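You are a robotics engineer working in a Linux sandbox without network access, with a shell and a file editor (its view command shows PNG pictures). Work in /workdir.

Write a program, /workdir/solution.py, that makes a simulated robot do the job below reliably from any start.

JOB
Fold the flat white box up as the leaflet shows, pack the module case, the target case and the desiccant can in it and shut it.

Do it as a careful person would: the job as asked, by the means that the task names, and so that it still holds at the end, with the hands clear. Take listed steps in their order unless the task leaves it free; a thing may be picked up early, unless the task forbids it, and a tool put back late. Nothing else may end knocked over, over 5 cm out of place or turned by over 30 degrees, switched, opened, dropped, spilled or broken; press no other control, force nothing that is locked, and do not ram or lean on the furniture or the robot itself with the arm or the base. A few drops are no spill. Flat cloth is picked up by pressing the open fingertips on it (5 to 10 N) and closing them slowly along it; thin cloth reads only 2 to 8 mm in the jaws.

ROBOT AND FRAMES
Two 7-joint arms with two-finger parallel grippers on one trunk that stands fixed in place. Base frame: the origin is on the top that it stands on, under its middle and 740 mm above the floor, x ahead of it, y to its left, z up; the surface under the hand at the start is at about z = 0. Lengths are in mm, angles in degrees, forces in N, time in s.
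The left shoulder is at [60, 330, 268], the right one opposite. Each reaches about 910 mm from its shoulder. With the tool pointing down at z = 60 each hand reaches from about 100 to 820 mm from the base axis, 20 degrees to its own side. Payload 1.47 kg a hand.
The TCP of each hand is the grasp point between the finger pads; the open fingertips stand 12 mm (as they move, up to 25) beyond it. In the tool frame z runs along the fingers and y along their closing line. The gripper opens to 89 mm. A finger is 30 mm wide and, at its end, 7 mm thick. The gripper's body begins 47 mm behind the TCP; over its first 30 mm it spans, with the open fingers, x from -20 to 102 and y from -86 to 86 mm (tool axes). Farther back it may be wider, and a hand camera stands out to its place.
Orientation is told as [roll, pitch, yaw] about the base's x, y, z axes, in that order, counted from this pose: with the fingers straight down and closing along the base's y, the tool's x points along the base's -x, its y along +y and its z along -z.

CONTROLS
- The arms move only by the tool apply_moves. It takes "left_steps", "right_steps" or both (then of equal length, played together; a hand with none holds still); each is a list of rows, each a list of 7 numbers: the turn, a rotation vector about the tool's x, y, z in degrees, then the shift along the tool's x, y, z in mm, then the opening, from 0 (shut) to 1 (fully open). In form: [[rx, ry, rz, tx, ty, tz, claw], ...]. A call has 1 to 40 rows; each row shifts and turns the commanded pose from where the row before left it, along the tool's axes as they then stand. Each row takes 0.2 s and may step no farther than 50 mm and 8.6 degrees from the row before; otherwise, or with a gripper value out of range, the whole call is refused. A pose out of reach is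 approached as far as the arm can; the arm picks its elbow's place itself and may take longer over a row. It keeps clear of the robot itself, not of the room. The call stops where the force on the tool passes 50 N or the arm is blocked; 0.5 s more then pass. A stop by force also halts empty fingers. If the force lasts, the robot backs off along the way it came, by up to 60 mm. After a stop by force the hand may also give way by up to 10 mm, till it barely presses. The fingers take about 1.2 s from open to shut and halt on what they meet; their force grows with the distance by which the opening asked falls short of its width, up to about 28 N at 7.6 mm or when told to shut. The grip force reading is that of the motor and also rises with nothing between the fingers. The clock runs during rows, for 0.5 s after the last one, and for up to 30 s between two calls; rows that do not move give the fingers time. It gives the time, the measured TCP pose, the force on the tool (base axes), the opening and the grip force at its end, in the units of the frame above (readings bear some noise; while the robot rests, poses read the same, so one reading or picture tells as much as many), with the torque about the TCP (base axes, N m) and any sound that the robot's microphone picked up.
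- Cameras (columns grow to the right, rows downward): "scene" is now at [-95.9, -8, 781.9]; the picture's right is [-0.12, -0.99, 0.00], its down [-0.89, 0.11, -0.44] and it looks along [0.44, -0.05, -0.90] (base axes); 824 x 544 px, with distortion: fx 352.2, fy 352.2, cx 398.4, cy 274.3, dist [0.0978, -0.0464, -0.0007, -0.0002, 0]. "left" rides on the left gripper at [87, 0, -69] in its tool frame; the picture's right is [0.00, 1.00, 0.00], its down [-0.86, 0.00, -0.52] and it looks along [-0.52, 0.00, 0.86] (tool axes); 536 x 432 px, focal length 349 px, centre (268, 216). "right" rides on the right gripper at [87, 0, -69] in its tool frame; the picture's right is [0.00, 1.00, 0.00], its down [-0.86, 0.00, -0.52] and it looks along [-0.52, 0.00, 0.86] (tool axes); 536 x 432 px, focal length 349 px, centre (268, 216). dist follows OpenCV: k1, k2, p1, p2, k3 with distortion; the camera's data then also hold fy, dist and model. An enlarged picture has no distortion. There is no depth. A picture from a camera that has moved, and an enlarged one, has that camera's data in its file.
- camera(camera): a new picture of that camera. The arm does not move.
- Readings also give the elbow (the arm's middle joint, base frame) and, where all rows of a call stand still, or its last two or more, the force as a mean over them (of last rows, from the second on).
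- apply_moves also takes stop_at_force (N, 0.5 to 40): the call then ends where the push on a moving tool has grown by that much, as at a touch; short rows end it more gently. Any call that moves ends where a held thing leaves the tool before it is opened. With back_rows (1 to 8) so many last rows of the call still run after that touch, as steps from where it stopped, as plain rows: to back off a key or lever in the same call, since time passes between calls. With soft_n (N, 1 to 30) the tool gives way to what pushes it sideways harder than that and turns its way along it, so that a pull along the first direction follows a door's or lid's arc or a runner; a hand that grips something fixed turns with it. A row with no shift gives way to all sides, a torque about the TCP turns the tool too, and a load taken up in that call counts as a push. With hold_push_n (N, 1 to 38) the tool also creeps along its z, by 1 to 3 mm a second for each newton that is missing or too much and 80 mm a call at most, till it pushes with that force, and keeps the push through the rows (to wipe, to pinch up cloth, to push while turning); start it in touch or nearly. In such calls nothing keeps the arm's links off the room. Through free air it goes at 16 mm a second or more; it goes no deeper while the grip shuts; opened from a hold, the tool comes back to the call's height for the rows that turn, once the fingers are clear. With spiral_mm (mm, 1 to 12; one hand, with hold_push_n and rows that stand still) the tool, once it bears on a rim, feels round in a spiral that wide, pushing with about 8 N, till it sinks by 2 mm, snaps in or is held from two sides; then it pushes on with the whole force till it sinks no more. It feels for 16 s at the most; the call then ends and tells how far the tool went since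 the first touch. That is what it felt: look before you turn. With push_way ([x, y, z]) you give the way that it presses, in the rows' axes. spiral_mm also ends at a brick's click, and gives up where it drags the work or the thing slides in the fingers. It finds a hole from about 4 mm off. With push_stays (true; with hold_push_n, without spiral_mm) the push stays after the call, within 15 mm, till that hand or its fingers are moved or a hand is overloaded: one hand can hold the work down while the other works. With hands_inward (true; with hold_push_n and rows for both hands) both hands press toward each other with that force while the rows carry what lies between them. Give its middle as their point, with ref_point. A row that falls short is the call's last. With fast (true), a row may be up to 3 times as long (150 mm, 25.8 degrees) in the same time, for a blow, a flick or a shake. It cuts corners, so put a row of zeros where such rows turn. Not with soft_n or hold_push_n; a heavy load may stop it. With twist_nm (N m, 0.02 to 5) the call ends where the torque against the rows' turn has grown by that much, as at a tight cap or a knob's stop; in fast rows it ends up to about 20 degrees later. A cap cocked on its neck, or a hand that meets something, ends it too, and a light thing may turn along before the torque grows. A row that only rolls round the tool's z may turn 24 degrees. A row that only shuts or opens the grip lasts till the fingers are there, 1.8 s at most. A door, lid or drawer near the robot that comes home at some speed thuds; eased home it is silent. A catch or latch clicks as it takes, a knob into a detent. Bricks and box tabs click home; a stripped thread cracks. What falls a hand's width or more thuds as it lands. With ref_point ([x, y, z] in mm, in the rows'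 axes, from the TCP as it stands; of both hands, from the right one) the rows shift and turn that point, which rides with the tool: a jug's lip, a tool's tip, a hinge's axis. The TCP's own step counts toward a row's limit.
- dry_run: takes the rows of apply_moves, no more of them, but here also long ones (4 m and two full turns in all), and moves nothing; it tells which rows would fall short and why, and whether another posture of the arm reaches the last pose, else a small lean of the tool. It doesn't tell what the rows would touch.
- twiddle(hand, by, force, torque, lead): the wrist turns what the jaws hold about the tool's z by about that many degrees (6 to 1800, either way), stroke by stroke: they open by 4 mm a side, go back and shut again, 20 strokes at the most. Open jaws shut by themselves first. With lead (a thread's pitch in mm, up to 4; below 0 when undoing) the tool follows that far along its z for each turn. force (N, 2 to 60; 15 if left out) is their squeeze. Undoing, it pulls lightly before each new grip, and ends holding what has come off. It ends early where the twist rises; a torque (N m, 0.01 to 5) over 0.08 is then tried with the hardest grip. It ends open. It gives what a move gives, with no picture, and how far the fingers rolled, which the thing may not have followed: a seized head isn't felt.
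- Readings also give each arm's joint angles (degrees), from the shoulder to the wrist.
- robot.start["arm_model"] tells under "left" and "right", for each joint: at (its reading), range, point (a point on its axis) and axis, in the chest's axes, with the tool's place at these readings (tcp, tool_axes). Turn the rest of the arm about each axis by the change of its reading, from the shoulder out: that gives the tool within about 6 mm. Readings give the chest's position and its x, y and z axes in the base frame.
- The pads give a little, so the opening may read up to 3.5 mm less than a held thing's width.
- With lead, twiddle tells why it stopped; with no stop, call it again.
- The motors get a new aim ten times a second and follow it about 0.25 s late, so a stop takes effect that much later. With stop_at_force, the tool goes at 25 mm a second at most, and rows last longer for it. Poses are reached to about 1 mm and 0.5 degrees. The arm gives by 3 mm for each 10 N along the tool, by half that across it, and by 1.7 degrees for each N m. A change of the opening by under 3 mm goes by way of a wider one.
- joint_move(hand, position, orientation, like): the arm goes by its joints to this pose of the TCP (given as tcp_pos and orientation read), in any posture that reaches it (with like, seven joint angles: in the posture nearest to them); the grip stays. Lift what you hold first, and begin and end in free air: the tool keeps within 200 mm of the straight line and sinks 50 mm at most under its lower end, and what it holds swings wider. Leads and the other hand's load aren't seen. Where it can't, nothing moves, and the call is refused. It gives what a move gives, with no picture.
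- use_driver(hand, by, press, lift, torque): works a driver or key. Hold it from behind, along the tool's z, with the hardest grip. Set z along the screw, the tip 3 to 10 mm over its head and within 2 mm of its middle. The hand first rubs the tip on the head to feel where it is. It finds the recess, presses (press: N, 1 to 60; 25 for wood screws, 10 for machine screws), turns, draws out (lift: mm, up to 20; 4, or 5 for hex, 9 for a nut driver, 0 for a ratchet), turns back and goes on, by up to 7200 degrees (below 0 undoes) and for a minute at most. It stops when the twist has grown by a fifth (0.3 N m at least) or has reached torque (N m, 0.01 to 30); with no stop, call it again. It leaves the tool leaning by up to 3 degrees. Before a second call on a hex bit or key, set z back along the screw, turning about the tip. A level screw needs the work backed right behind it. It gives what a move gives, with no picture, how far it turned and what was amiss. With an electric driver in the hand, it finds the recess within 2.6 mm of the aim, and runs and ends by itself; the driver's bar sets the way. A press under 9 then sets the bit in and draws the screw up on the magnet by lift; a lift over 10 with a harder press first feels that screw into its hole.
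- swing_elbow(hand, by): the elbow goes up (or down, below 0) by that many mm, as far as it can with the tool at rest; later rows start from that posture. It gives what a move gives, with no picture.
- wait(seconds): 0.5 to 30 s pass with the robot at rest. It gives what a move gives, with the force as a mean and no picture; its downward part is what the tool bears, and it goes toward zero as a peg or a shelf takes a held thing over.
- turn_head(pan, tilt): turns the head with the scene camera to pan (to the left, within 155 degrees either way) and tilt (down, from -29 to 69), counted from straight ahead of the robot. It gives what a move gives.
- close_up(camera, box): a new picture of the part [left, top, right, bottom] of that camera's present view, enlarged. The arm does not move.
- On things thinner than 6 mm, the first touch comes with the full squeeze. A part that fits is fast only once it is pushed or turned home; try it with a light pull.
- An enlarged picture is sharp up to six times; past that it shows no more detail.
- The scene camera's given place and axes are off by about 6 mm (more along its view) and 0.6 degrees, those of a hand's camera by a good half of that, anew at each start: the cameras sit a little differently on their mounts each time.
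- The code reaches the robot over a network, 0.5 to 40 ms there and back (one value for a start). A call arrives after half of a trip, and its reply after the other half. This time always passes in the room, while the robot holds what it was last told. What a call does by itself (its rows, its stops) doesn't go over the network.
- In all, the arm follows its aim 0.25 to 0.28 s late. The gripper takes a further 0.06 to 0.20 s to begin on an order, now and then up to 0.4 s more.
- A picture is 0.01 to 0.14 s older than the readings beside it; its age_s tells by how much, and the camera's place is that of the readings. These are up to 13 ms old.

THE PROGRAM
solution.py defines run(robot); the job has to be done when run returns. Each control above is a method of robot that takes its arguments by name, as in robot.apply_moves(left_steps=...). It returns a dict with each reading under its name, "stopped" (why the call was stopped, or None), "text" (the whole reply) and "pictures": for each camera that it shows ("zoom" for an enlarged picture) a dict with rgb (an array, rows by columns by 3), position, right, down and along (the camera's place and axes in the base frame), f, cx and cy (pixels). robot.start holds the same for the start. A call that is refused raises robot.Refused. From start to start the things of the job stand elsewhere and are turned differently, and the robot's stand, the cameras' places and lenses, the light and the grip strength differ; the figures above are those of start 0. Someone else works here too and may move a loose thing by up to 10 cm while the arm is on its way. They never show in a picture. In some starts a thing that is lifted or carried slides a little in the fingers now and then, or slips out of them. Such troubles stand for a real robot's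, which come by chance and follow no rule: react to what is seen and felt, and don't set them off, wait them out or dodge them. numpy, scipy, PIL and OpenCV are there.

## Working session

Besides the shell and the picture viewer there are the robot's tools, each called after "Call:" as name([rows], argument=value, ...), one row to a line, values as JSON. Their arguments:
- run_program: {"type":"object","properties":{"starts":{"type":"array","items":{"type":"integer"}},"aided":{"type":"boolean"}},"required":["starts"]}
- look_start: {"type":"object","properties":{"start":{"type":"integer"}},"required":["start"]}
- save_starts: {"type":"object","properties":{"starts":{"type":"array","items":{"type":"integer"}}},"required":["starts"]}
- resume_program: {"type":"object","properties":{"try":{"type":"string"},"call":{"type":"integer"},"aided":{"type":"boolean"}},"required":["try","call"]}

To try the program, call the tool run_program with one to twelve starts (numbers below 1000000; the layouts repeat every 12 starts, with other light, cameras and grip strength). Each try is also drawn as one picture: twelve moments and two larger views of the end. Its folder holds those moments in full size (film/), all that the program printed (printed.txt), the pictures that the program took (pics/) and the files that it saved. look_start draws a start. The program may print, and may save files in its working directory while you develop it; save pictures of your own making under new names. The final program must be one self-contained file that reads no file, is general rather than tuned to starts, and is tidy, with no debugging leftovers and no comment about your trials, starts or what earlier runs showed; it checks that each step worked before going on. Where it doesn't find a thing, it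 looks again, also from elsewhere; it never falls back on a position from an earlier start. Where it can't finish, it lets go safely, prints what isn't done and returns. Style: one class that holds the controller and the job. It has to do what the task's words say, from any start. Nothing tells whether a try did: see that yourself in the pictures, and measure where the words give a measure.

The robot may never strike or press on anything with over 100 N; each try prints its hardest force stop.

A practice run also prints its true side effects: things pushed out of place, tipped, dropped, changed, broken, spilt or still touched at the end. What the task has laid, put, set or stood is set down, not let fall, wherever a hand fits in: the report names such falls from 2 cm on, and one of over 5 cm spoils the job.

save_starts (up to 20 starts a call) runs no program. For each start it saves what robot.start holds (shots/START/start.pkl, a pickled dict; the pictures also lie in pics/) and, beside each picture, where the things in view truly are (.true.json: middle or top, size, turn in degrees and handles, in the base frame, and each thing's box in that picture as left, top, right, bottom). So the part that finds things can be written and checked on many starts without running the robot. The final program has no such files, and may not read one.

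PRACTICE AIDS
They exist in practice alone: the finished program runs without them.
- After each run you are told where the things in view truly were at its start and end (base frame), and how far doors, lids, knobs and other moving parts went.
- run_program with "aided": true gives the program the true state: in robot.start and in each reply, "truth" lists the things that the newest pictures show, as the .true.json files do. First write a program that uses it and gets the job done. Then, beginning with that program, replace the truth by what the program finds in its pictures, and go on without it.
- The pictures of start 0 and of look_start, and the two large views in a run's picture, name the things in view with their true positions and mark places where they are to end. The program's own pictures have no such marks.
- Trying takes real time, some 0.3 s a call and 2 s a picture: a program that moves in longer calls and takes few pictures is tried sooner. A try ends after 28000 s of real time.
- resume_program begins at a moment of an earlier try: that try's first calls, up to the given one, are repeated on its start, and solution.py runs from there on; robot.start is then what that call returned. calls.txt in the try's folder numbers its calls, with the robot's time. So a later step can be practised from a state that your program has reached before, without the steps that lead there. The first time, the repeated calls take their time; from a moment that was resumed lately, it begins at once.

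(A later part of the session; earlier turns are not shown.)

Call:
run_program(starts=[60,61,62,63,64,65,66,67,68,69,70,71], aided=true)

```text
start 60: the program ran to its end; ended at 1136 s after 715 calls; force stops 0; side effects: none; picture: runs/068_start60/film.png
truly, at the start (base frame, mm): flat white box middle [139.0, 170.0, 2.0], turned -176.0 degrees; module case middle [517.0, -288.0, 10.0], turned -38.0 degrees; flat white box inside top [140.0, 168.0, 3.0], turned -176.0 degrees; target case middle [329.0, -383.0, 11.0], turned -169.0 degrees; desiccant can middle [308.0, -312.0, 14.0], turned -43.0 degrees; leaflet middle [448.0, 248.0, 133.0], turned -84.0 degrees; hex key middle [499.0, -152.0, 1.0], turned -78.0 degrees; flat white box left back ear middle [252.0, 77.0, 2.0], turned to 0.0 degrees (shut 90.0, open 0.0); flat white box left lid wing middle [249.0, -23.0, 2.0], turned to 0.0 degrees (shut 90.0, open 0.0); flat white box left side middle [245.0, 177.0, 2.0], turned to 0.0 degrees (shut 90.0, open 0.0); flat white box lid middle [153.0, -27.0, 2.0], turned to 0.0 degrees (shut 90.0, open 0.0); flat white box back wall middle [146.0, 69.0, 2.0], turned to -0.0 degrees (shut 90.0, open 0.0); flat white box left front ear middle [238.0, 279.0, 2.0], turned to 0.0 degrees (shut 90.0, open 0.0); hex key middle [259.0, -212.0, 2.0], turned -104.0 degrees; flat white box lid flap middle [159.0, -118.0, 2.0], turned to 0.0 degrees (shut 90.0, open 0.0)
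truly, at the end (base frame, mm): flat white box middle [255.0, 0.0, 2.0], turned 0.0 degrees; flat white box inside top [255.0, 1.0, 3.0], turned 0.0 degrees; target case middle [292.0, -18.0, 14.0], turned -90.0 degrees; desiccant can middle [293.0, 50.0, 17.0], turned -44.0 degrees; leaflet middle [448.0, 248.0, 133.0], turned -84.0 degrees; hex key middle [259.0, -212.0, 2.0], turned -104.0 degrees; flat white box wall top middle [255.0, -79.0, 41.0], turned to 85.1 degrees (shut 90.0, open 0.0); flat white box front wall middle [255.0, -82.0, 21.0], turned to 89.2 degrees (shut 90.0, open 0.0); flat white box inner wall middle [255.0, -75.0, 22.0], turned to 93.8 degrees (shut 90.0, open 0.0); flat white box lid flap middle [255.0, -71.0, 26.0], turned to 86.2 degrees (shut 90.0, open 0.0); hex key middle [499.0, -152.0, 1.0], turned -78.0 degrees; flat white box right side middle [342.0, -1.0, 21.0], turned to 88.9 degrees (shut 90.0, open 0.0); flat white box right lid wing middle [335.0, 4.0, 26.0], turned to 99.9 degrees (shut 90.0, open 0.0); flat white box lid middle [255.0, 7.0, 41.0], turned to 93.0 degrees (shut 90.0, open 0.0); flat white box right back ear middle [320.0, 78.0, 21.0], turned to 89.3 degrees (shut 90.0, open 0.0); flat white box back wall middle [255.0, 82.0, 21.0], turned to 86.8 degrees (shut 90.0, open 0.0)
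truly, parts that move: flat white box left back ear turns from 90 (shut) to 0 (open) degrees: 0 at the start, -2 to 146.6 on the way, 89.3 at the end; flat white box left lid wing turns from 90 (shut) to 0 (open) degrees: 0 at the start, 0 to 172 on the way, 100.2 at the end; flat white box left side turns from 90 (shut) to 0 (open) degrees: 0 at the start, 0 to 135.3 on the way, 88.9 at the end; flat white box lid turns from 90 (shut) to 0 (open) degrees: 0 at the start, -3.6 to 93 on the way, 93 at the end; flat white box back wall turns from 90 (shut) to 0 (open) degrees: -0 at the start, -2.6 to 90.6 on the way, 86.8 at the end; flat white box left front ear turns from 90 (shut) to 0 (open) degrees: 0 at the start, -2 to 150.4 on the way, 89.5 at the end; flat white box lid flap turns from 90 (shut) to 0 (open) degrees: 0 at the start, -0.1 to 109.4 on the way, 86.2 at the end; flat white box inner wall turns from 90 (shut) to 0 (open) degrees: 0 at the start, -4.7 to 109.4 on the way, 93.8 at the end
The box is folded, packed and shut.

start 61: the program ran to its end; ended at 1133 s after 716 calls; force stops 0; side effects: none; picture: runs/068_start61/film.png
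truly, at the start (base frame, mm): flat white box middle [175.0, -138.0, 2.0], turned 37.0 degrees; module case middle [255.0, -563.0, 10.0], turned 169.0 degrees; flat white box inside top [174.0, -137.0, 3.0], turned 37.0 degrees; target case middle [280.0, -410.0, 11.0], turned -169.0 degrees; desiccant can middle [579.0, -316.0, 14.0], turned 58.0 degrees; leaflet middle [503.0, -39.0, 133.0], turned -87.0 degrees; flat white box right front ear middle [321.0, -156.0, 2.0], turned to 0.0 degrees (shut 90.0, open 0.0); flat white box right side middle [260.0, -74.0, 2.0], turned to 0.0 degrees (shut 90.0, open 0.0); flat white box right back ear middle [199.0, 6.0, 2.0], turned to 0.0 degrees (shut 90.0, open 0.0); flat white box front wall middle [236.0, -219.0, 2.0], turned to -0.0 degrees (shut 90.0, open 0.0); flat white box wall top middle [250.0, -237.0, 2.0], turned to 0.0 degrees (shut 90.0, open 0.0); flat white box inner wall middle [263.0, -255.0, 2.0], turned to 0.0 degrees (shut 90.0, open 0.0); test socket middle [100.0, -979.0, 6.0], turned -95.0 degrees; hex key middle [499.0, -352.0, 1.0], turned -78.0 degrees; test socket middle [182.0, -979.0, 6.0], turned -84.0 degrees; flat white box back wall middle [114.0, -57.0, 2.0], turned to -0.0 degrees (shut 90.0, open 0.0)
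truly, at the end (base frame, mm): flat white box middle [256.0, 0.0, 2.0], turned 0.0 degrees; flat white box inside top [256.0, 2.0, 3.0], turned 0.0 degrees; target case middle [291.0, -20.0, 14.0], turned 90.0 degrees; desiccant can middle [294.0, 48.0, 17.0], turned 103.0 degrees; flat white box wall top middle [255.0, -79.0, 41.0], turned to 85.9 degrees (shut 90.0, open 0.0); flat white box front wall middle [255.0, -82.0, 21.0], turned to 89.2 degrees (shut 90.0, open 0.0); flat white box lid flap middle [255.0, -70.0, 26.0], turned to 86.3 degrees (shut 90.0, open 0.0); flat white box inner wall middle [255.0, -75.0, 22.0], turned to 93.0 degrees (shut 90.0, open 0.0); hex key middle [352.0, -381.0, 2.0], turned -115.0 degrees; leaflet middle [503.0, -39.0, 133.0], turned -87.0 degrees; flat white box right side middle [343.0, 0.0, 21.0], turned to 88.9 degrees (shut 90.0, open 0.0); flat white box right lid wing middle [335.0, 4.0, 27.0], turned to 102.2 degrees (shut 90.0, open 0.0); flat white box lid middle [256.0, 7.0, 41.0], turned to 92.9 degrees (shut 90.0, open 0.0); hex key middle [499.0, -352.0, 1.0], turned -78.0 degrees; flat white box right back ear middle [321.0, 78.0, 21.0], turned to 89.3 degrees (shut 90.0, open 0.0); flat white box back wall middle [256.0, 83.0, 21.0], turned to 86.8 degrees (shut 90.0, open 0.0)
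truly, parts that move: flat white box right front ear turns from 90 (shut) to 0 (open) degrees: 0 at the start, -2.1 to 141.4 on the way, 89.5 at the end; flat white box right side turns from 90 (shut) to 0 (open) degrees: 0 at the start, 0 to 135.3 on the way, 88.9 at the end; flat white box right back ear turns from 90 (shut) to 0 (open) degrees: 0 at the start, -2.1 to 140.1 on the way, 89.3 at the end; flat white box front wall turns from 90 (shut) to 0 (open) degrees: -0 at the start, -0.1 to 93.8 on the way, 89.2 at the end; flat white box wall top turns from 90 (shut) to 0 (open) degrees: 0 at the start, 0 to 130.6 on the way, 85.9 at the end; flat white box inner wall turns from 90 (shut) to 0 (open) degrees: 0 at the start, -3.6 to 109.8 on the way, 93 at the end; flat white box back wall turns from 90 (shut) to 0 (open) degrees: -0 at the start, -2.4 to 90.7 on the way, 86.8 at the end; flat white box left front ear turns from 90 (shut) to 0 (open) degrees: 0 at the start, -3.8 to 151.7 on the way, 89.5 at the end
The box is folded, packed and shut.

start 62: the program ran to its end; ended at 1117 s after 696 calls; force stops 0; side effects: none; picture: runs/068_start62/film.png
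truly, at the start (base frame, mm): flat white box middle [176.0, 149.0, 2.0], turned -161.0 degrees; module case middle [510.0, -83.0, 10.0], turned 142.0 degrees; flat white box inside top [177.0, 148.0, 3.0], turned -161.0 degrees; target case middle [387.0, -248.0, 11.0], turned 95.0 degrees; desiccant can middle [256.0, -283.0, 14.0], turned 160.0 degrees; leaflet middle [491.0, 256.0, 133.0], turned -95.0 degrees; flat white box left back ear middle [309.0, 89.0, 2.0], turned to 0.0 degrees (shut 90.0, open 0.0); flat white box left side middle [276.0, 184.0, 2.0], turned to 0.0 degrees (shut 90.0, open 0.0); flat white box left lid wing middle [333.0, -8.0, 2.0], turned to 0.0 degrees (shut 90.0, open 0.0); flat white box left front ear middle [243.0, 281.0, 2.0], turned to 0.0 degrees (shut 90.0, open 0.0); hex key middle [499.0, -152.0, 1.0], turned -78.0 degrees; hex key middle [291.0, -230.0, 2.0], turned -135.0 degrees; flat white box back wall middle [209.0, 54.0, 2.0], turned to -0.0 degrees (shut 90.0, open 0.0); flat white box lid flap middle [271.0, -124.0, 2.0], turned to 0.0 degrees (shut 90.0, open 0.0); flat white box lid middle [241.0, -37.0, 2.0], turned to 0.0 degrees (shut 90.0, open 0.0); flat white box front wall middle [143.0, 245.0, 2.0], turned to -0.0 degrees (shut 90.0, open 0.0)
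truly, at the end (base frame, mm): flat white box middle [256.0, 0.0, 2.0], turned 0.0 degrees; flat white box inside top [256.0, 1.0, 3.0], turned 0.0 degrees; target case middle [294.0, -20.0, 14.0], turned 89.0 degrees; hex key middle [291.0, -230.0, 2.0], turned -135.0 degrees; leaflet middle [491.0, 256.0, 133.0], turned -95.0 degrees; flat white box wall top middle [256.0, -79.0, 41.0], turned to 85.4 degrees (shut 90.0, open 0.0); flat white box front wall middle [256.0, -82.0, 21.0], turned to 89.2 degrees (shut 90.0, open 0.0); flat white box inner wall middle [256.0, -75.0, 22.0], turned to 93.5 degrees (shut 90.0, open 0.0); flat white box lid flap middle [256.0, -71.0, 25.0], turned to 86.1 degrees (shut 90.0, open 0.0); hex key middle [499.0, -152.0, 1.0], turned -78.0 degrees; flat white box right side middle [343.0, -1.0, 21.0], turned to 88.9 degrees (shut 90.0, open 0.0); flat white box right lid wing middle [335.0, 4.0, 26.0], turned to 102.2 degrees (shut 90.0, open 0.0); flat white box lid middle [256.0, 7.0, 41.0], turned to 93.1 degrees (shut 90.0, open 0.0); flat white box right back ear middle [322.0, 78.0, 21.0], turned to 89.3 degrees (shut 90.0, open 0.0); flat white box back wall middle [257.0, 82.0, 21.0], turned to 86.8 degrees (shut 90.0, open 0.0); flat white box left lid wing middle [177.0, 5.0, 26.0], turned to 100.2 degrees (shut 90.0, open 0.0)
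truly, parts that move: flat white box left back ear turns from 90 (shut) to 0 (open) degrees: 0 at the start, -4.8 to 148 on the way, 89.4 at the end; flat white box left side turns from 90 (shut) to 0 (open) degrees: 0 at the start, 0 to 136.6 on the way, 88.9 at the end; flat white box left lid wing turns from 90 (shut) to 0 (open) degrees: 0 at the start, 0 to 172 on the way, 100.2 at the end; flat white box left front ear turns from 90 (shut) to 0 (open) degrees: 0 at the start, -4.8 to 148.8 on the way, 89.5 at the end; flat white box back wall turns from 90 (shut) to 0 (open) degrees: -0 at the start, -2.6 to 90.7 on the way, 86.8 at the end; flat white box lid flap turns from 90 (shut) to 0 (open) degrees: 0 at the start, -0.3 to 108.8 on the way, 86.1 at the end; flat white box lid turns from 90 (shut) to 0 (open) degrees: 0 at the start, -3.4 to 93.1 on the way, 93.1 at the end; flat white box front wall turns from 90 (shut) to 0 (open) degrees: -0 at the start, -0 to 93.7 on the way, 89.2 at the end
The box is folded, packed and shut.

start 63: the program ran to its end; ended at 1132 s after 721 calls; force stops 0; side effects: none; picture: runs/068_start63/film.png
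truly, at the start (base frame, mm): flat white box middle [214.0, -83.0, 2.0], turned 35.0 degrees; module case middle [507.0, -382.0, 12.0], turned -86.0 degrees; flat white box inside top [213.0, -81.0, 3.0], turned 35.0 degrees; target case middle [227.0, -336.0, 13.0], turned -117.0 degrees; desiccant can middle [185.0, -421.0, 14.0], turned -39.0 degrees; leaflet middle [498.0, 105.0, 133.0], turned -82.0 degrees; flat white box right front ear middle [360.0, -106.0, 2.0], turned to 0.0 degrees (shut 90.0, open 0.0); flat white box right side middle [301.0, -22.0, 2.0], turned to 0.0 degrees (shut 90.0, open 0.0); test socket middle [182.0, -879.0, 6.0], turned -84.0 degrees; test socket middle [100.0, -879.0, 6.0], turned -95.0 degrees; flat white box front wall middle [272.0, -166.0, 2.0], turned to -0.0 degrees (shut 90.0, open 0.0); flat white box wall top middle [285.0, -185.0, 2.0], turned to 0.0 degrees (shut 90.0, open 0.0); flat white box inner wall middle [298.0, -203.0, 2.0], turned to 0.0 degrees (shut 90.0, open 0.0); test socket middle [182.0, -945.0, 6.0], turned -93.0 degrees; test socket middle [100.0, -945.0, 6.0], turned -86.0 degrees; flat white box back wall middle [156.0, 0.0, 2.0], turned to -0.0 degrees (shut 90.0, open 0.0)
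truly, at the end (base frame, mm): flat white box middle [255.0, 0.0, 2.0], turned 0.0 degrees; target case middle [293.0, -19.0, 14.0], turned -90.0 degrees; flat white box wall top middle [255.0, -79.0, 41.0], turned to 85.5 degrees (shut 90.0, open 0.0); hex key middle [259.0, -312.0, 1.0], turned -104.0 degrees; flat white box front wall middle [255.0, -82.0, 21.0], turned to 89.2 degrees (shut 90.0, open 0.0); flat white box inner wall middle [255.0, -75.0, 22.0], turned to 93.4 degrees (shut 90.0, open 0.0); flat white box lid flap middle [255.0, -70.0, 26.0], turned to 86.2 degrees (shut 90.0, open 0.0); hex key middle [482.0, -310.0, 1.0], turned -97.0 degrees; flat white box right side middle [342.0, 0.0, 21.0], turned to 88.9 degrees (shut 90.0, open 0.0); flat white box right lid wing middle [334.0, 4.0, 26.0], turned to 102.1 degrees (shut 90.0, open 0.0); flat white box lid middle [255.0, 7.0, 41.0], turned to 93.0 degrees (shut 90.0, open 0.0); flat white box right back ear middle [320.0, 78.0, 21.0], turned to 89.3 degrees (shut 90.0, open 0.0); leaflet middle [498.0, 105.0, 133.0], turned -82.0 degrees; flat white box back wall middle [255.0, 83.0, 21.0], turned to 86.8 degrees (shut 90.0, open 0.0); flat white box left side middle [168.0, 0.0, 21.0], turned to 88.9 degrees (shut 90.0, open 0.0)
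truly, parts that move: flat white box right front ear turns from 90 (shut) to 0 (open) degrees: 0 at the start, -3.7 to 142.4 on the way, 89.5 at the end; flat white box right side turns from 90 (shut) to 0 (open) degrees: 0 at the start, 0 to 136.1 on the way, 88.9 at the end; flat white box front wall turns from 90 (shut) to 0 (open) degrees: -0 at the start, -0.1 to 93.7 on the way, 89.2 at the end; flat white box wall top turns from 90 (shut) to 0 (open) degrees: 0 at the start, 0 to 129.4 on the way, 85.5 at the end; flat white box inner wall turns from 90 (shut) to 0 (open) degrees: 0 at the start, -3.7 to 108.6 on the way, 93.4 at the end; flat white box back wall turns from 90 (shut) to 0 (open) degrees: -0 at the start, -2.3 to 90.7 on the way, 86.8 at the end; flat white box right lid wing turns from 90 (shut) to 0 (open) degrees: 0 at the start, -0.5 to 172 on the way, 102.1 at the end; flat white box left front ear turns from 90 (shut) to 0 (open) degrees: 0 at the start, -3.5 to 146.2 on the way, 89.5 at the end
The box is folded, packed and shut.

start 64: the program ran to its end; ended at 1163 s after 741 calls; force stops 0; side effects: none; picture: runs/068_start64/film.png
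truly, at the start (base frame, mm): flat white box middle [159.0, 160.0, 2.0], turned 18.0 degrees; module case middle [597.0, -381.0, 10.0], turned 93.0 degrees; flat white box inside top [159.0, 162.0, 3.0], turned 18.0 degrees; target case middle [460.0, -285.0, 13.0], turned -125.0 degrees; desiccant can middle [459.0, -373.0, 14.0], turned 17.0 degrees; leaflet middle [514.0, 74.0, 133.0], turned -95.0 degrees; flat white box right front ear middle [291.0, 95.0, 2.0], turned to 0.0 degrees (shut 90.0, open 0.0); flat white box right side middle [261.0, 192.0, 2.0], turned to 0.0 degrees (shut 90.0, open 0.0); hex key middle [478.0, -217.0, 1.0], turned -100.0 degrees; flat white box inner wall middle [204.0, 20.0, 2.0], turned to 0.0 degrees (shut 90.0, open 0.0); hex key middle [259.0, -312.0, 2.0], turned -104.0 degrees; flat white box wall top middle [197.0, 42.0, 2.0], turned to 0.0 degrees (shut 90.0, open 0.0); flat white box front wall middle [190.0, 64.0, 2.0], turned to -0.0 degrees (shut 90.0, open 0.0); flat white box right back ear middle [230.0, 288.0, 2.0], turned to 0.0 degrees (shut 90.0, open 0.0)
truly, at the end (base frame, mm): flat white box middle [255.0, -1.0, 2.0], turned 0.0 degrees; flat white box inside top [255.0, 1.0, 3.0], turned 0.0 degrees; target case middle [293.0, -21.0, 14.0], turned -90.0 degrees; desiccant can middle [293.0, 48.0, 17.0], turned 17.0 degrees; flat white box wall top middle [254.0, -80.0, 41.0], turned to 85.8 degrees (shut 90.0, open 0.0); hex key middle [259.0, -312.0, 2.0], turned -104.0 degrees; flat white box front wall middle [254.0, -83.0, 21.0], turned to 89.2 degrees (shut 90.0, open 0.0); flat white box lid flap middle [255.0, -71.0, 26.0], turned to 86.4 degrees (shut 90.0, open 0.0); flat white box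 inner wall middle [255.0, -76.0, 22.0], turned to 93.1 degrees (shut 90.0, open 0.0); hex key middle [478.0, -217.0, 1.0], turned -100.0 degrees; flat white box right lid wing middle [334.0, 3.0, 27.0], turned to 102.2 degrees (shut 90.0, open 0.0); flat white box right side middle [342.0, -2.0, 21.0], turned to 88.9 degrees (shut 90.0, open 0.0); flat white box lid middle [255.0, 6.0, 41.0], turned to 92.8 degrees (shut 90.0, open 0.0); flat white box right back ear middle [320.0, 77.0, 21.0], turned to 89.3 degrees (shut 90.0, open 0.0); flat white box back wall middle [255.0, 82.0, 21.0], turned to 86.8 degrees (shut 90.0, open 0.0); flat white box left lid wing middle [176.0, 4.0, 27.0], turned to 100.3 degrees (shut 90.0, open 0.0)
truly, parts that move: flat white box right front ear turns from 90 (shut) to 0 (open) degrees: 0 at the start, -4.2 to 143.7 on the way, 89.5 at the end; flat white box right side turns from 90 (shut) to 0 (open) degrees: 0 at the start, 0 to 136.3 on the way, 88.9 at the end; flat white box inner wall turns from 90 (shut) to 0 (open) degrees: 0 at the start, -4.9 to 108.4 on the way, 93.1 at the end; flat white box wall top turns from 90 (shut) to 0 (open) degrees: 0 at the start, 0 to 130.9 on the way, 85.8 at the end; flat white box front wall turns from 90 (shut) to 0 (open) degrees: -0 at the start, -0 to 95.4 on the way, 89.2 at the end; flat white box right back ear turns from 90 (shut) to 0 (open) degrees: 0 at the start, -4.2 to 143.4 on the way, 89.3 at the end; flat white box right lid wing turns from 90 (shut) to 0 (open) degrees: 0 at the start, 0 to 172 on the way, 102.2 at the end; flat white box back wall turns from 90 (shut) to 0 (open) degrees: -0 at the start, -2.3 to 90.7 on the way, 86.8 at the end
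The box is folded, packed and shut.

start 65: the program ran to its end; ended at 1206 s after 775 calls; force stops 0; side effects: none; picture: runs/068_start65/film.png
truly, at the start (base frame, mm): flat white box middle [151.0, 62.0, 2.0], turned 4.0 degrees; module case middle [413.0, -608.0, 10.0], turned -53.0 degrees; flat white box inside top [151.0, 63.0, 3.0], turned 4.0 degrees; target case middle [366.0, -454.0, 11.0], turned -54.0 degrees; leaflet middle [507.0, 48.0, 133.0], turned -96.0 degrees; flat white box right front ear middle [264.0, -33.0, 2.0], turned to 0.0 degrees (shut 90.0, open 0.0); test socket middle [182.0, -979.0, 6.0], turned -84.0 degrees; flat white box right side middle [257.0, 69.0, 2.0], turned to 0.0 degrees (shut 90.0, open 0.0); hex key middle [259.0, -412.0, 2.0], turned -104.0 degrees; flat white box right back ear middle [249.0, 169.0, 2.0], turned to 0.0 degrees (shut 90.0, open 0.0); flat white box front wall middle [158.0, -40.0, 2.0], turned to -0.0 degrees (shut 90.0, open 0.0); flat white box wall top middle [160.0, -62.0, 2.0], turned to 0.0 degrees (shut 90.0, open 0.0); flat white box inner wall middle [162.0, -85.0, 2.0], turned to 0.0 degrees (shut 90.0, open 0.0)
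truly, at the end (base frame, mm): flat white box middle [255.0, 0.0, 2.0], turned 0.0 degrees; flat white box inside top [255.0, 1.0, 3.0], turned 0.0 degrees; target case middle [292.0, -20.0, 14.0], turned -90.0 degrees; desiccant can middle [292.0, 52.0, 17.0], turned 7.0 degrees; flat white box wall top middle [255.0, -79.0, 41.0], turned to 85.0 degrees (shut 90.0, open 0.0); flat white box front wall middle [255.0, -82.0, 21.0], turned to 89.2 degrees (shut 90.0, open 0.0); flat white box inner wall middle [255.0, -75.0, 22.0], turned to 94.0 degrees (shut 90.0, open 0.0); flat white box lid flap middle [255.0, -71.0, 26.0], turned to 86.2 degrees (shut 90.0, open 0.0); flat white box right side middle [341.0, 0.0, 21.0], turned to 88.9 degrees (shut 90.0, open 0.0); flat white box right lid wing middle [333.0, 4.0, 26.0], turned to 102.2 degrees (shut 90.0, open 0.0); flat white box lid middle [255.0, 7.0, 41.0], turned to 93.0 degrees (shut 90.0, open 0.0); flat white box right back ear middle [319.0, 78.0, 21.0], turned to 89.4 degrees (shut 90.0, open 0.0); flat white box back wall middle [254.0, 82.0, 21.0], turned to 86.8 degrees (shut 90.0, open 0.0); flat white box left lid wing middle [175.0, 4.0, 26.0], turned to 101.4 degrees (shut 90.0, open 0.0); flat white box left side middle [168.0, -1.0, 21.0], turned to 88.9 degrees (shut 90.0, open 0.0); leaflet middle [507.0, 48.0, 133.0], turned -96.0 degrees
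truly, parts that move: flat white box right front ear turns from 90 (shut) to 0 (open) degrees: 0 at the start, -1.9 to 144.4 on the way, 89.5 at the end; flat white box right side turns from 90 (shut) to 0 (open) degrees: 0 at the start, 0 to 135.2 on the way, 88.9 at the end; flat white box right back ear turns from 90 (shut) to 0 (open) degrees: 0 at the start, -1.9 to 141.8 on the way, 89.4 at the end; flat white box front wall turns from 90 (shut) to 0 (open) degrees: -0 at the start, -0.1 to 93.8 on the way, 89.2 at the end; flat white box wall top turns from 90 (shut) to 0 (open) degrees: 0 at the start, 0 to 127.5 on the way, 85 at the end; flat white box inner wall turns from 90 (shut) to 0 (open) degrees: 0 at the start, -3.9 to 108.8 on the way, 94 at the end; flat white box right lid wing turns from 90 (shut) to 0 (open) degrees: 0 at the start, -0.2 to 172 on the way, 102.2 at the end; flat white box lid flap turns from 90 (shut) to 0 (open) degrees: 0 at the start, -1.1 to 107.8 on the way, 86.2 at the end
The box is folded, packed and shut.

start 66: the program ran to its end; ended at 1172 s after 747 calls; force stops 0; side effects: none; picture: runs/068_start66/film.png
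truly, at the start (base frame, mm): flat white box middle [132.0, 174.0, 2.0], turned -7.0 degrees; module case middle [563.0, -504.0, 10.0], turned -82.0 degrees; target case middle [432.0, -289.0, 11.0], turned 116.0 degrees; desiccant can middle [315.0, -497.0, 14.0], turned -151.0 degrees; leaflet middle [498.0, 17.0, 133.0], turned -89.0 degrees; hex key middle [499.0, -352.0, 1.0], turned -78.0 degrees; hex key middle [259.0, -412.0, 2.0], turned -104.0 degrees; flat white box right side middle [237.0, 162.0, 2.0], turned to 0.0 degrees (shut 90.0, open 0.0); flat white box inner wall middle [115.0, 29.0, 2.0], turned to 0.0 degrees (shut 90.0, open 0.0); flat white box wall top middle [118.0, 51.0, 2.0], turned to 0.0 degrees (shut 90.0, open 0.0); flat white box front wall middle [120.0, 74.0, 2.0], turned to -0.0 degrees (shut 90.0, open 0.0)
truly, at the end (base frame, mm): flat white box middle [255.0, 1.0, 2.0], turned 0.0 degrees; target case middle [293.0, -17.0, 14.0], turned 90.0 degrees; desiccant can middle [291.0, 48.0, 17.0], turned -152.0 degrees; flat white box wall top middle [256.0, -78.0, 41.0], turned to 85.5 degrees (shut 90.0, open 0.0); flat white box front wall middle [256.0, -81.0, 21.0], turned to 89.2 degrees (shut 90.0, open 0.0); flat white box lid flap middle [256.0, -70.0, 26.0], turned to 86.3 degrees (shut 90.0, open 0.0); flat white box inner wall middle [256.0, -74.0, 22.0], turned to 93.5 degrees (shut 90.0, open 0.0); flat white box right side middle [342.0, 1.0, 21.0], turned to 88.9 degrees (shut 90.0, open 0.0); flat white box right lid wing middle [335.0, 5.0, 26.0], turned to 100.2 degrees (shut 90.0, open 0.0); flat white box lid middle [255.0, 8.0, 41.0], turned to 92.9 degrees (shut 90.0, open 0.0); hex key middle [259.0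, -412.0, 2.0], turned -104.0 degrees; hex key middle [499.0, -352.0, 1.0], turned -78.0 degrees; flat white box right back ear middle [320.0, 79.0, 21.0], turned to 89.3 degrees (shut 90.0, open 0.0); flat white box back wall middle [255.0, 83.0, 21.0], turned to 86.8 degrees (shut 90.0, open 0.0); leaflet middle [498.0, 17.0, 133.0], turned -89.0 degrees; flat white box left side middle [169.0, 1.0, 21.0], turned to 88.9 degrees (shut 90.0, open 0.0)
truly, parts that move: flat white box right side turns from 90 (shut) to 0 (open) degrees: 0 at the start, 0 to 136 on the way, 88.9 at the end; flat white box inner wall turns from 90 (shut) to 0 (open) degrees: 0 at the start, -4 to 109 on the way, 93.5 at the end; flat white box wall top turns from 90 (shut) to 0 (open) degrees: 0 at the start, 0 to 125.4 on the way, 85.5 at the end; flat white box front wall turns from 90 (shut) to 0 (open) degrees: -0 at the start, -0.1 to 93.5 on the way, 89.2 at the end; flat white box right lid wing turns from 90 (shut) to 0 (open) degrees: 0 at the start, 0 to 172 on the way, 100.2 at the end; flat white box lid turns from 90 (shut) to 0 (open) degrees: 0 at the start, -3.5 to 92.9 on the way, 92.9 at the end; flat white box lid flap turns from 90 (shut) to 0 (open) degrees: 0 at the start, 0 to 106.7 on the way, 86.3 at the end; flat white box back wall turns from 90 (shut) to 0 (open) degrees: -0 at the start, -1.9 to 90.7 on the way, 86.8 at the end
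The box is folded, packed and shut.

start 67: the program ran to its end; ended at 1129 s after 718 calls; force stops 0; side effects: none; picture: runs/068_start67/film.png
truly, at the start (base frame, mm): flat white box middle [215.0, 29.0, 2.0], turned 167.0 degrees; module case middle [397.0, -433.0, 10.0], turned 74.0 degrees; flat white box inside top [214.0, 27.0, 3.0], turned 167.0 degrees; target case middle [289.0, -375.0, 11.0], turned -14.0 degrees; desiccant can middle [332.0, -225.0, 14.0], turned -134.0 degrees; leaflet middle [504.0, -22.0, 133.0], turned -93.0 degrees; flat white box left back ear middle [296.0, -92.0, 2.0], turned to 0.0 degrees (shut 90.0, open 0.0); flat white box left side middle [318.0, 6.0, 2.0], turned to 0.0 degrees (shut 90.0, open 0.0); hex key middle [259.0, -412.0, 2.0], turned -104.0 degrees; flat white box left front ear middle [340.0, 106.0, 2.0], turned to 0.0 degrees (shut 90.0, open 0.0); flat white box left lid wing middle [266.0, -187.0, 2.0], turned to 0.0 degrees (shut 90.0, open 0.0); hex key middle [499.0, -352.0, 1.0], turned -78.0 degrees; flat white box back wall middle [193.0, -70.0, 2.0], turned to -0.0 degrees (shut 90.0, open 0.0); flat white box lid middle [172.0, -164.0, 2.0], turned to 0.0 degrees (shut 90.0, open 0.0); flat white box front wall middle [237.0, 128.0, 2.0], turned to -0.0 degrees (shut 90.0, open 0.0); flat white box lid flap middle [152.0, -253.0, 2.0], turned to 0.0 degrees (shut 90.0, open 0.0)
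truly, at the end (base frame, mm): flat white box middle [255.0, 0.0, 2.0], turned 0.0 degrees; flat white box inside top [255.0, 1.0, 3.0], turned 0.0 degrees; target case middle [292.0, -18.0, 14.0], turned -90.0 degrees; desiccant can middle [290.0, 45.0, 17.0], turned -119.0 degrees; flat white box wall top middle [255.0, -79.0, 41.0], turned to 85.6 degrees (shut 90.0, open 0.0); flat white box front wall middle [255.0, -82.0, 21.0], turned to 89.2 degrees (shut 90.0, open 0.0); flat white box inner wall middle [255.0, -75.0, 22.0], turned to 93.3 degrees (shut 90.0, open 0.0); flat white box lid flap middle [255.0, -71.0, 25.0], turned to 86.1 degrees (shut 90.0, open 0.0); flat white box right side middle [342.0, 0.0, 21.0], turned to 88.9 degrees (shut 90.0, open 0.0); flat white box right lid wing middle [334.0, 4.0, 26.0], turned to 102.4 degrees (shut 90.0, open 0.0); flat white box lid middle [255.0, 7.0, 41.0], turned to 93.1 degrees (shut 90.0, open 0.0); hex key middle [258.0, -412.0, 2.0], turned -103.0 degrees; leaflet middle [504.0, -22.0, 133.0], turned -93.0 degrees; flat white box right back ear middle [319.0, 78.0, 21.0], turned to 89.3 degrees (shut 90.0, open 0.0); flat white box back wall middle [255.0, 82.0, 21.0], turned to 86.8 degrees (shut 90.0, open 0.0); flat white box left lid wing middle [175.0, 4.0, 26.0], turned to 100.2 degrees (shut 90.0, open 0.0)
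truly, parts that move: flat white box left back ear turns from 90 (shut) to 0 (open) degrees: 0 at the start, -4.3 to 145.2 on the way, 89.4 at the end; flat white box left side turns from 90 (shut) to 0 (open) degrees: 0 at the start, 0 to 136.4 on the way, 88.9 at the end; flat white box left front ear turns from 90 (shut) to 0 (open) degrees: 0 at the start, -4.3 to 146 on the way, 89.5 at the end; flat white box left lid wing turns from 90 (shut) to 0 (open) degrees: 0 at the start, 0 to 172 on the way, 100.2 at the end; flat white box back wall turns from 90 (shut) to 0 (open) degrees: -0 at the start, -2.7 to 90.6 on the way, 86.8 at the end; flat white box lid turns from 90 (shut) to 0 (open) degrees: 0 at the start, -3.3 to 93.1 on the way, 93.1 at the end; flat white box front wall turns from 90 (shut) to 0 (open) degrees: -0 at the start, -0.1 to 94 on the way, 89.2 at the end; flat white box lid flap turns from 90 (shut) to 0 (open) degrees: 0 at the start, -0.2 to 109.8 on the way, 86.1 at the end
The box is folded, packed and shut.

start 68: the program ran to its end; ended at 1206 s after 772 calls; force stops 0; side effects: none; picture: runs/068_start68/film.png
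truly, at the start (base frame, mm): flat white box middle [164.0, 176.0, 2.0], turned 174.0 degrees; module case middle [374.0, -217.0, 10.0], turned -60.0 degrees; flat white box inside top [163.0, 174.0, 3.0], turned 174.0 degrees; target case middle [432.0, -399.0, 11.0], turned 115.0 degrees; desiccant can middle [530.0, -240.0, 15.0], turned 120.0 degrees; leaflet middle [498.0, 138.0, 133.0], turned -86.0 degrees; hex key middle [494.0, -199.0, 1.0], turned -47.0 degrees; flat white box left side middle [269.0, 165.0, 2.0], turned to 0.0 degrees (shut 90.0, open 0.0); flat white box left back ear middle [259.0, 65.0, 2.0], turned to 0.0 degrees (shut 90.0, open 0.0); flat white box left front ear middle [280.0, 267.0, 2.0], turned to 0.0 degrees (shut 90.0, open 0.0); flat white box left lid wing middle [239.0, -33.0, 2.0], turned to 0.0 degrees (shut 90.0, open 0.0); flat white box back wall middle [153.0, 75.0, 2.0], turned to -0.0 degrees (shut 90.0, open 0.0); flat white box lid flap middle [134.0, -112.0, 2.0], turned to 0.0 degrees (shut 90.0, open 0.0); flat white box front wall middle [174.0, 276.0, 2.0], turned to -0.0 degrees (shut 90.0, open 0.0); flat white box lid middle [143.0, -21.0, 2.0], turned to 0.0 degrees (shut 90.0, open 0.0); flat white box wall top middle [176.0, 299.0, 2.0], turned to 0.0 degrees (shut 90.0, open 0.0)
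truly, at the end (base frame, mm): flat white box middle [253.0, 0.0, 2.0], turned 0.0 degrees; target case middle [291.0, -19.0, 14.0], turned 90.0 degrees; desiccant can middle [290.0, 50.0, 17.0], turned 102.0 degrees; hex key middle [259.0, -262.0, 2.0], turned -104.0 degrees; flat white box wall top middle [253.0, -79.0, 41.0], turned to 84.6 degrees (shut 90.0, open 0.0); flat white box front wall middle [253.0, -82.0, 21.0], turned to 89.2 degrees (shut 90.0, open 0.0); flat white box inner wall middle [253.0, -75.0, 22.0], turned to 94.3 degrees (shut 90.0, open 0.0); flat white box lid flap middle [253.0, -70.0, 25.0], turned to 86.1 degrees (shut 90.0, open 0.0); hex key middle [494.0, -199.0, 1.0], turned -47.0 degrees; flat white box right side middle [339.0, 0.0, 21.0], turned to 89.0 degrees (shut 90.0, open 0.0); flat white box right lid wing middle [332.0, 5.0, 26.0], turned to 100.1 degrees (shut 90.0, open 0.0); leaflet middle [498.0, 138.0, 133.0], turned -86.0 degrees; flat white box lid middle [253.0, 7.0, 41.0], turned to 93.2 degrees (shut 90.0, open 0.0); flat white box right back ear middle [317.0, 79.0, 21.0], turned to 89.3 degrees (shut 90.0, open 0.0); flat white box back wall middle [252.0, 83.0, 21.0], turned to 86.8 degrees (shut 90.0, open 0.0); flat white box left side middle [166.0, 0.0, 21.0], turned to 89.0 degrees (shut 90.0, open 0.0)
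truly, parts that move: flat white box left side turns from 90 (shut) to 0 (open) degrees: 0 at the start, 0 to 136.2 on the way, 89 at the end; flat white box left back ear turns from 90 (shut) to 0 (open) degrees: 0 at the start, -3.9 to 144.4 on the way, 89.3 at the end; flat white box left front ear turns from 90 (shut) to 0 (open) degrees: 0 at the start, -3.9 to 144.7 on the way, 89.5 at the end; flat white box left lid wing turns from 90 (shut) to 0 (open) degrees: 0 at the start, 0 to 172 on the way, 102.3 at the end; flat white box back wall turns from 90 (shut) to 0 (open) degrees: -0 at the start, -2.1 to 90.7 on the way, 86.8 at the end; flat white box lid flap turns from 90 (shut) to 0 (open) degrees: 0 at the start, -0.2 to 109.2 on the way, 86.1 at the end; flat white box front wall turns from 90 (shut) to 0 (open) degrees: -0 at the start, -0.1 to 93.6 on the way, 89.2 at the end; flat white box lid turns from 90 (shut) to 0 (open) degrees: 0 at the start, -3.4 to 93.2 on the way, 93.2 at the end
The box is folded, packed and shut.

start 69: the program ran to its end; ended at 1168 s after 757 calls; force stops 0; side effects: none; picture: runs/068_start69/film.png
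truly, at the start (base frame, mm): flat white box middle [177.0, 50.0, 2.0], turned 47.0 degrees; module case middle [452.0, -343.0, 10.0], turned 175.0 degrees; flat white box inside top [176.0, 51.0, 3.0], turned 47.0 degrees; desiccant can middle [585.0, -246.0, 14.0], turned 151.0 degrees; flat white box inner wall middle [284.0, -51.0, 2.0], turned to 0.0 degrees (shut 90.0, open 0.0); flat white box right front ear middle [324.0, 57.0, 2.0], turned to 0.0 degrees (shut 90.0, open 0.0); leaflet middle [510.0, 189.0, 133.0], turned -91.0 degrees; flat white box wall top middle [267.0, -35.0, 2.0], turned to 0.0 degrees (shut 90.0, open 0.0); flat white box front wall middle [251.0, -19.0, 2.0], turned to -0.0 degrees (shut 90.0, open 0.0); hex key middle [499.0, -152.0, 1.0], turned -78.0 degrees; flat white box right side middle [250.0, 127.0, 2.0], turned to 0.0 degrees (shut 90.0, open 0.0); flat white box left front ear middle [179.0, -97.0, 2.0], turned to 0.0 degrees (shut 90.0, open 0.0); hex key middle [259.0, -212.0, 2.0], turned -104.0 degrees; flat white box left side middle [104.0, -27.0, 2.0], turned to 0.0 degrees (shut 90.0, open 0.0)
truly, at the end (base frame, mm): flat white box middle [254.0, -1.0, 2.0], turned 0.0 degrees; flat white box inside top [254.0, 1.0, 3.0], turned 0.0 degrees; target case middle [292.0, -18.0, 14.0], turned 90.0 degrees; desiccant can middle [292.0, 46.0, 17.0], turned -151.0 degrees; hex key middle [259.0, -212.0, 2.0], turned -104.0 degrees; flat white box wall top middle [253.0, -79.0, 41.0], turned to 86.1 degrees (shut 90.0, open 0.0); flat white box right front ear middle [316.0, -79.0, 21.0], turned to 89.5 degrees (shut 90.0, open 0.0); flat white box front wall middle [253.0, -83.0, 21.0], turned to 89.2 degrees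 (shut 90.0, open 0.0); flat white box inner wall middle [253.0, -75.0, 22.0], turned to 92.9 degrees (shut 90.0, open 0.0); flat white box lid flap middle [253.0, -71.0, 26.0], turned to 86.2 degrees (shut 90.0, open 0.0); leaflet middle [510.0, 189.0, 133.0], turned -91.0 degrees; hex key middle [499.0, -152.0, 1.0], turned -78.0 degrees; flat white box right side middle [341.0, -1.0, 21.0], turned to 88.9 degrees (shut 90.0, open 0.0); flat white box right lid wing middle [333.0, 3.0, 26.0], turned to 100.0 degrees (shut 90.0, open 0.0); flat white box lid middle [254.0, 6.0, 41.0], turned to 93.0 degrees (shut 90.0, open 0.0); flat white box right back ear middle [319.0, 77.0, 21.0], turned to 89.3 degrees (shut 90.0, open 0.0)
truly, parts that move: flat white box inner wall turns from 90 (shut) to 0 (open) degrees: 0 at the start, -4.8 to 108.6 on the way, 92.9 at the end; flat white box right front ear turns from 90 (shut) to 0 (open) degrees: 0 at the start, -7.9 to 144.4 on the way, 89.5 at the end; flat white box wall top turns from 90 (shut) to 0 (open) degrees: 0 at the start, 0 to 123.5 on the way, 86.1 at the end; flat white box front wall turns from 90 (shut) to 0 (open) degrees: -0 at the start, -0 to 93.8 on the way, 89.2 at the end; flat white box right side turns from 90 (shut) to 0 (open) degrees: 0 at the start, 0 to 138 on the way, 88.9 at the end; flat white box left front ear turns from 90 (shut) to 0 (open) degrees: 0 at the start, -3.9 to 146.8 on the way, 89.5 at the end; flat white box left side turns from 90 (shut) to 0 (open) degrees: 0 at the start, 0 to 136.2 on the way, 88.9 at the end; flat white box right back ear turns from 90 (shut) to 0 (open) degrees: 0 at the start, -7.8 to 146.8 on the way, 89.3 at the end
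The box is folded, packed and shut.

start 70: the program ran to its end; ended at 1214 s after 766 calls; force stops 0; side effects: none; picture: runs/068_start70/film.png
truly, at the start (base frame, mm): flat white box middle [214.0, 250.0, 2.0], turned 180.0 degrees; module case middle [420.0, -355.0, 10.0], turned -120.0 degrees; flat white box inside top [214.0, 249.0, 3.0], turned 180.0 degrees; desiccant can middle [362.0, 78.0, 14.0], turned 161.0 degrees; leaflet middle [505.0, 130.0, 133.0], turned -93.0 degrees; hex key middle [499.0, -152.0, 1.0], turned -78.0 degrees; flat white box left back ear middle [319.0, 149.0, 2.0], turned to 0.0 degrees (shut 90.0, open 0.0); flat white box left side middle [320.0, 250.0, 2.0], turned to 0.0 degrees (shut 90.0, open 0.0); flat white box left lid wing middle [309.0, 50.0, 2.0], turned to 0.0 degrees (shut 90.0, open 0.0); flat white box lid flap middle [212.0, -38.0, 2.0], turned to 0.0 degrees (shut 90.0, open 0.0); flat white box left front ear middle [321.0, 352.0, 2.0], turned to 0.0 degrees (shut 90.0, open 0.0); flat white box back wall middle [213.0, 149.0, 2.0], turned to -0.0 degrees (shut 90.0, open 0.0); flat white box lid middle [213.0, 53.0, 2.0], turned to 0.0 degrees (shut 90.0, open 0.0); flat white box front wall middle [215.0, 352.0, 2.0], turned to -0.0 degrees (shut 90.0, open 0.0); flat white box wall top middle [215.0, 375.0, 2.0], turned to 0.0 degrees (shut 90.0, open 0.0); flat white box inner wall middle [215.0, 397.0, 2.0], turned to 0.0 degrees (shut 90.0, open 0.0)
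truly, at the end (base frame, mm): flat white box middle [253.0, 0.0, 2.0], turned 0.0 degrees; target case middle [290.0, -20.0, 14.0], turned 90.0 degrees; desiccant can middle [290.0, 47.0, 17.0], turned 129.0 degrees; hex key middle [259.0, -212.0, 2.0], turned -104.0 degrees; flat white box wall top middle [254.0, -79.0, 41.0], turned to 84.3 degrees (shut 90.0, open 0.0); flat white box front wall middle [254.0, -82.0, 21.0], turned to 89.2 degrees (shut 90.0, open 0.0); flat white box inner wall middle [254.0, -75.0, 22.0], turned to 94.6 degrees (shut 90.0, open 0.0); flat white box lid flap middle [254.0, -71.0, 25.0], turned to 85.9 degrees (shut 90.0, open 0.0); hex key middle [499.0, -152.0, 1.0], turned -78.0 degrees; flat white box right side middle [340.0, 0.0, 21.0], turned to 89.0 degrees (shut 90.0, open 0.0); flat white box right lid wing middle [332.0, 4.0, 26.0], turned to 102.3 degrees (shut 90.0, open 0.0); flat white box lid middle [253.0, 7.0, 40.0], turned to 93.4 degrees (shut 90.0, open 0.0); leaflet middle [505.0, 130.0, 133.0], turned -93.0 degrees; flat white box right back ear middle [318.0, 78.0, 21.0], turned to 89.4 degrees (shut 90.0, open 0.0); flat white box back wall middle [253.0, 82.0, 21.0], turned to 86.9 degrees (shut 90.0, open 0.0); flat white box left lid wing middle [174.0, 4.0, 26.0], turned to 100.5 degrees (shut 90.0, open 0.0)
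truly, parts that move: flat white box left back ear turns from 90 (shut) to 0 (open) degrees: 0 at the start, -0.4 to 144.5 on the way, 89.4 at the end; flat white box left side turns from 90 (shut) to 0 (open) degrees: 0 at the start, 0 to 134.3 on the way, 89 at the end; flat white box left lid wing turns from 90 (shut) to 0 (open) degrees: 0 at the start, 0 to 172 on the way, 100.5 at the end; flat white box lid flap turns from 90 (shut) to 0 (open) degrees: 0 at the start, 0 to 109.5 on the way, 85.9 at the end; flat white box left front ear turns from 90 (shut) to 0 (open) degrees: 0 at the start, -0.3 to 146.5 on the way, 89.5 at the end; flat white box back wall turns from 90 (shut) to 0 (open) degrees: -0 at the start, -2.4 to 90.6 on the way, 86.9 at the end; flat white box lid turns from 90 (shut) to 0 (open) degrees: 0 at the start, -3.4 to 93.4 on the way, 93.4 at the end; flat white box front wall turns from 90 (shut) to 0 (open) degrees: -0 at the start, -0.1 to 93.4 on the way, 89.2 at the end
The box is folded, packed and shut.

start 71: the program ran to its end; ended at 1134 s after 709 calls; force stops 0; side effects: none; picture: runs/068_start71/film.png
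truly, at the start (base frame, mm): flat white box middle [194.0, 20.0, 2.0], turned 36.0 degrees; module case middle [460.0, -548.0, 10.0], turned 174.0 degrees; flat white box inside top [193.0, 21.0, 3.0], turned 36.0 degrees; desiccant can middle [473.0, -304.0, 15.0], turned 104.0 degrees; leaflet middle [495.0, -36.0, 133.0], turned -83.0 degrees; hex key middle [259.0, -412.0, 2.0], turned -104.0 degrees; flat white box right front ear middle [340.0, 0.0, 2.0], turned to 0.0 degrees (shut 90.0, open 0.0); hex key middle [499.0, -352.0, 1.0], turned -78.0 degrees; flat white box inner wall middle [282.0, -98.0, 2.0], turned to 0.0 degrees (shut 90.0, open 0.0); flat white box wall top middle [268.0, -80.0, 2.0], turned to 0.0 degrees (shut 90.0, open 0.0); flat white box front wall middle [255.0, -62.0, 2.0], turned to -0.0 degrees (shut 90.0, open 0.0); flat white box right side middle [280.0, 83.0, 2.0], turned to 0.0 degrees (shut 90.0, open 0.0); flat white box left front ear middle [170.0, -125.0, 2.0], turned to 0.0 degrees (shut 90.0, open 0.0); flat white box right back ear middle [220.0, 164.0, 2.0], turned to 0.0 degrees (shut 90.0, open 0.0); flat white box left side middle [109.0, -43.0, 2.0], turned to 0.0 degrees (shut 90.0, open 0.0); flat white box back wall middle [134.0, 101.0, 2.0], turned to -0.0 degrees (shut 90.0, open 0.0)
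truly, at the end (base frame, mm): flat white box middle [254.0, 0.0, 2.0], turned 0.0 degrees; flat white box inside top [254.0, 1.0, 3.0], turned 0.0 degrees; target case middle [293.0, -14.0, 14.0], turned 90.0 degrees; desiccant can middle [295.0, 43.0, 17.0], turned 107.0 degrees; flat white box wall top middle [254.0, -79.0, 41.0], turned to 85.1 degrees (shut 90.0, open 0.0); flat white box right front ear middle [317.0, -79.0, 21.0], turned to 89.5 degrees (shut 90.0, open 0.0); flat white box front wall middle [254.0, -82.0, 21.0], turned to 89.2 degrees (shut 90.0, open 0.0); flat white box inner wall middle [254.0, -75.0, 22.0], turned to 93.9 degrees (shut 90.0, open 0.0); flat white box lid flap middle [254.0, -71.0, 25.0], turned to 86.1 degrees (shut 90.0, open 0.0); leaflet middle [495.0, -36.0, 133.0], turned -83.0 degrees; flat white box right side middle [341.0, 0.0, 21.0], turned to 88.9 degrees (shut 90.0, open 0.0); flat white box right lid wing middle [333.0, 4.0, 26.0], turned to 102.2 degrees (shut 90.0, open 0.0); flat white box lid middle [254.0, 7.0, 41.0], turned to 93.1 degrees (shut 90.0, open 0.0); hex key middle [259.0, -412.0, 2.0], turned -104.0 degrees; hex key middle [499.0, -352.0, 1.0], turned -78.0 degrees; flat white box right back ear middle [319.0, 78.0, 21.0], turned to 89.4 degrees (shut 90.0, open 0.0)
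truly, parts that move: flat white box right front ear turns from 90 (shut) to 0 (open) degrees: 0 at the start, -6.8 to 140.8 on the way, 89.5 at the end; flat white box inner wall turns from 90 (shut) to 0 (open) degrees: 0 at the start, -3.6 to 109.2 on the way, 93.9 at the end; flat white box wall top turns from 90 (shut) to 0 (open) degrees: 0 at the start, 0 to 125.7 on the way, 85.1 at the end; flat white box front wall turns from 90 (shut) to 0 (open) degrees: -0 at the start, -0.1 to 93.3 on the way, 89.2 at the end; flat white box right side turns from 90 (shut) to 0 (open) degrees: 0 at the start, 0 to 137.5 on the way, 88.9 at the end; flat white box left front ear turns from 90 (shut) to 0 (open) degrees: 0 at the start, -4 to 148.5 on the way, 89.5 at the end; flat white box right back ear turns from 90 (shut) to 0 (open) degrees: 0 at the start, -6.8 to 145.8 on the way, 89.4 at the end; flat white box left side turns from 90 (shut) to 0 (open) degrees: 0 at the start, 0 to 136.2 on the way, 88.9 at the end
The box is folded, packed and shut.
```

```bash
cd /workdir && ls runs | tail -15 && grep -E "TROUBLE|ELBOW" runs/068_*/log.txt | cut -c1-220 | head -40; wc -l p*.py; cat mk2.sh
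```

```text
066_start52
067_start16
067_start52
068_start60
068_start61
068_start62
068_start63
068_start64
068_start65
068_start66
068_start67
068_start68
068_start69
068_start70
068_start71
runs/068_start60/log.txt:  <244> ELBOW [-24.1, 424.0, 536.3]
runs/068_start61/log.txt:[645 1029s] TROUBLE the fingers did not go over the front wall l at[ 63.  328.6 166.4] F[0.9 0.3 0.1] w88.7 r at[  1.6 -79.   24.6] F[-0.2 -0.   1. ] w29.7 | LS=88 RS=88 LF=90 RF=90 LB=88 RB=84 F
runs/068_start65/log.txt:[480 795s] TROUBLE the doubled wing is not between the fingers l at[-74.8  81.3 159.7] F[-2.2 -1.   0.5] w26.8 r at[  3.8 -10.4   2.6] F[ 1.2 -0.4 24.2] w0.0 | LS=88 RS=88 LF=90 RF=90 RB=88 FW=89
runs/068_start68/log.txt:[580 954s] TROUBLE the module case is not between the fingers l at[ 67.3 329.  166.8] F[-0.  -0.3 -0.2] w88.2 r at[  89.1 -252.4   15.1] F[ 0.   0.2 -0.5] w0.1 | RS=88 LF=90 RF=90 FW=89 WT=84 IW=
  171 p0_head.py
  176 p1_motion.py
  239 p2_see.py
  333 p3_fold.py
  263 p4_rest.py
  202 p5_pack.py
   72 p6_shut.py
   56 p7_run.py
    7 pp.py
 1519 total
#!/bin/bash
# ./mk2.sh [runs/NNN_startK/state_N.z ...]  -> dev solution.py (with saved controller states for resumes; the nearest one is taken)
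cd /workdir; cat p[0-7]_*.py > job.py; cat job.py dev.py st.py > solution.py; echo "STATES=[]" >> solution.py
for f in "$@"; do echo "STATES.append('$(base64 -w0 $f)')" >> solution.py; done; python3 -m py_compile solution.py; date +%T
```

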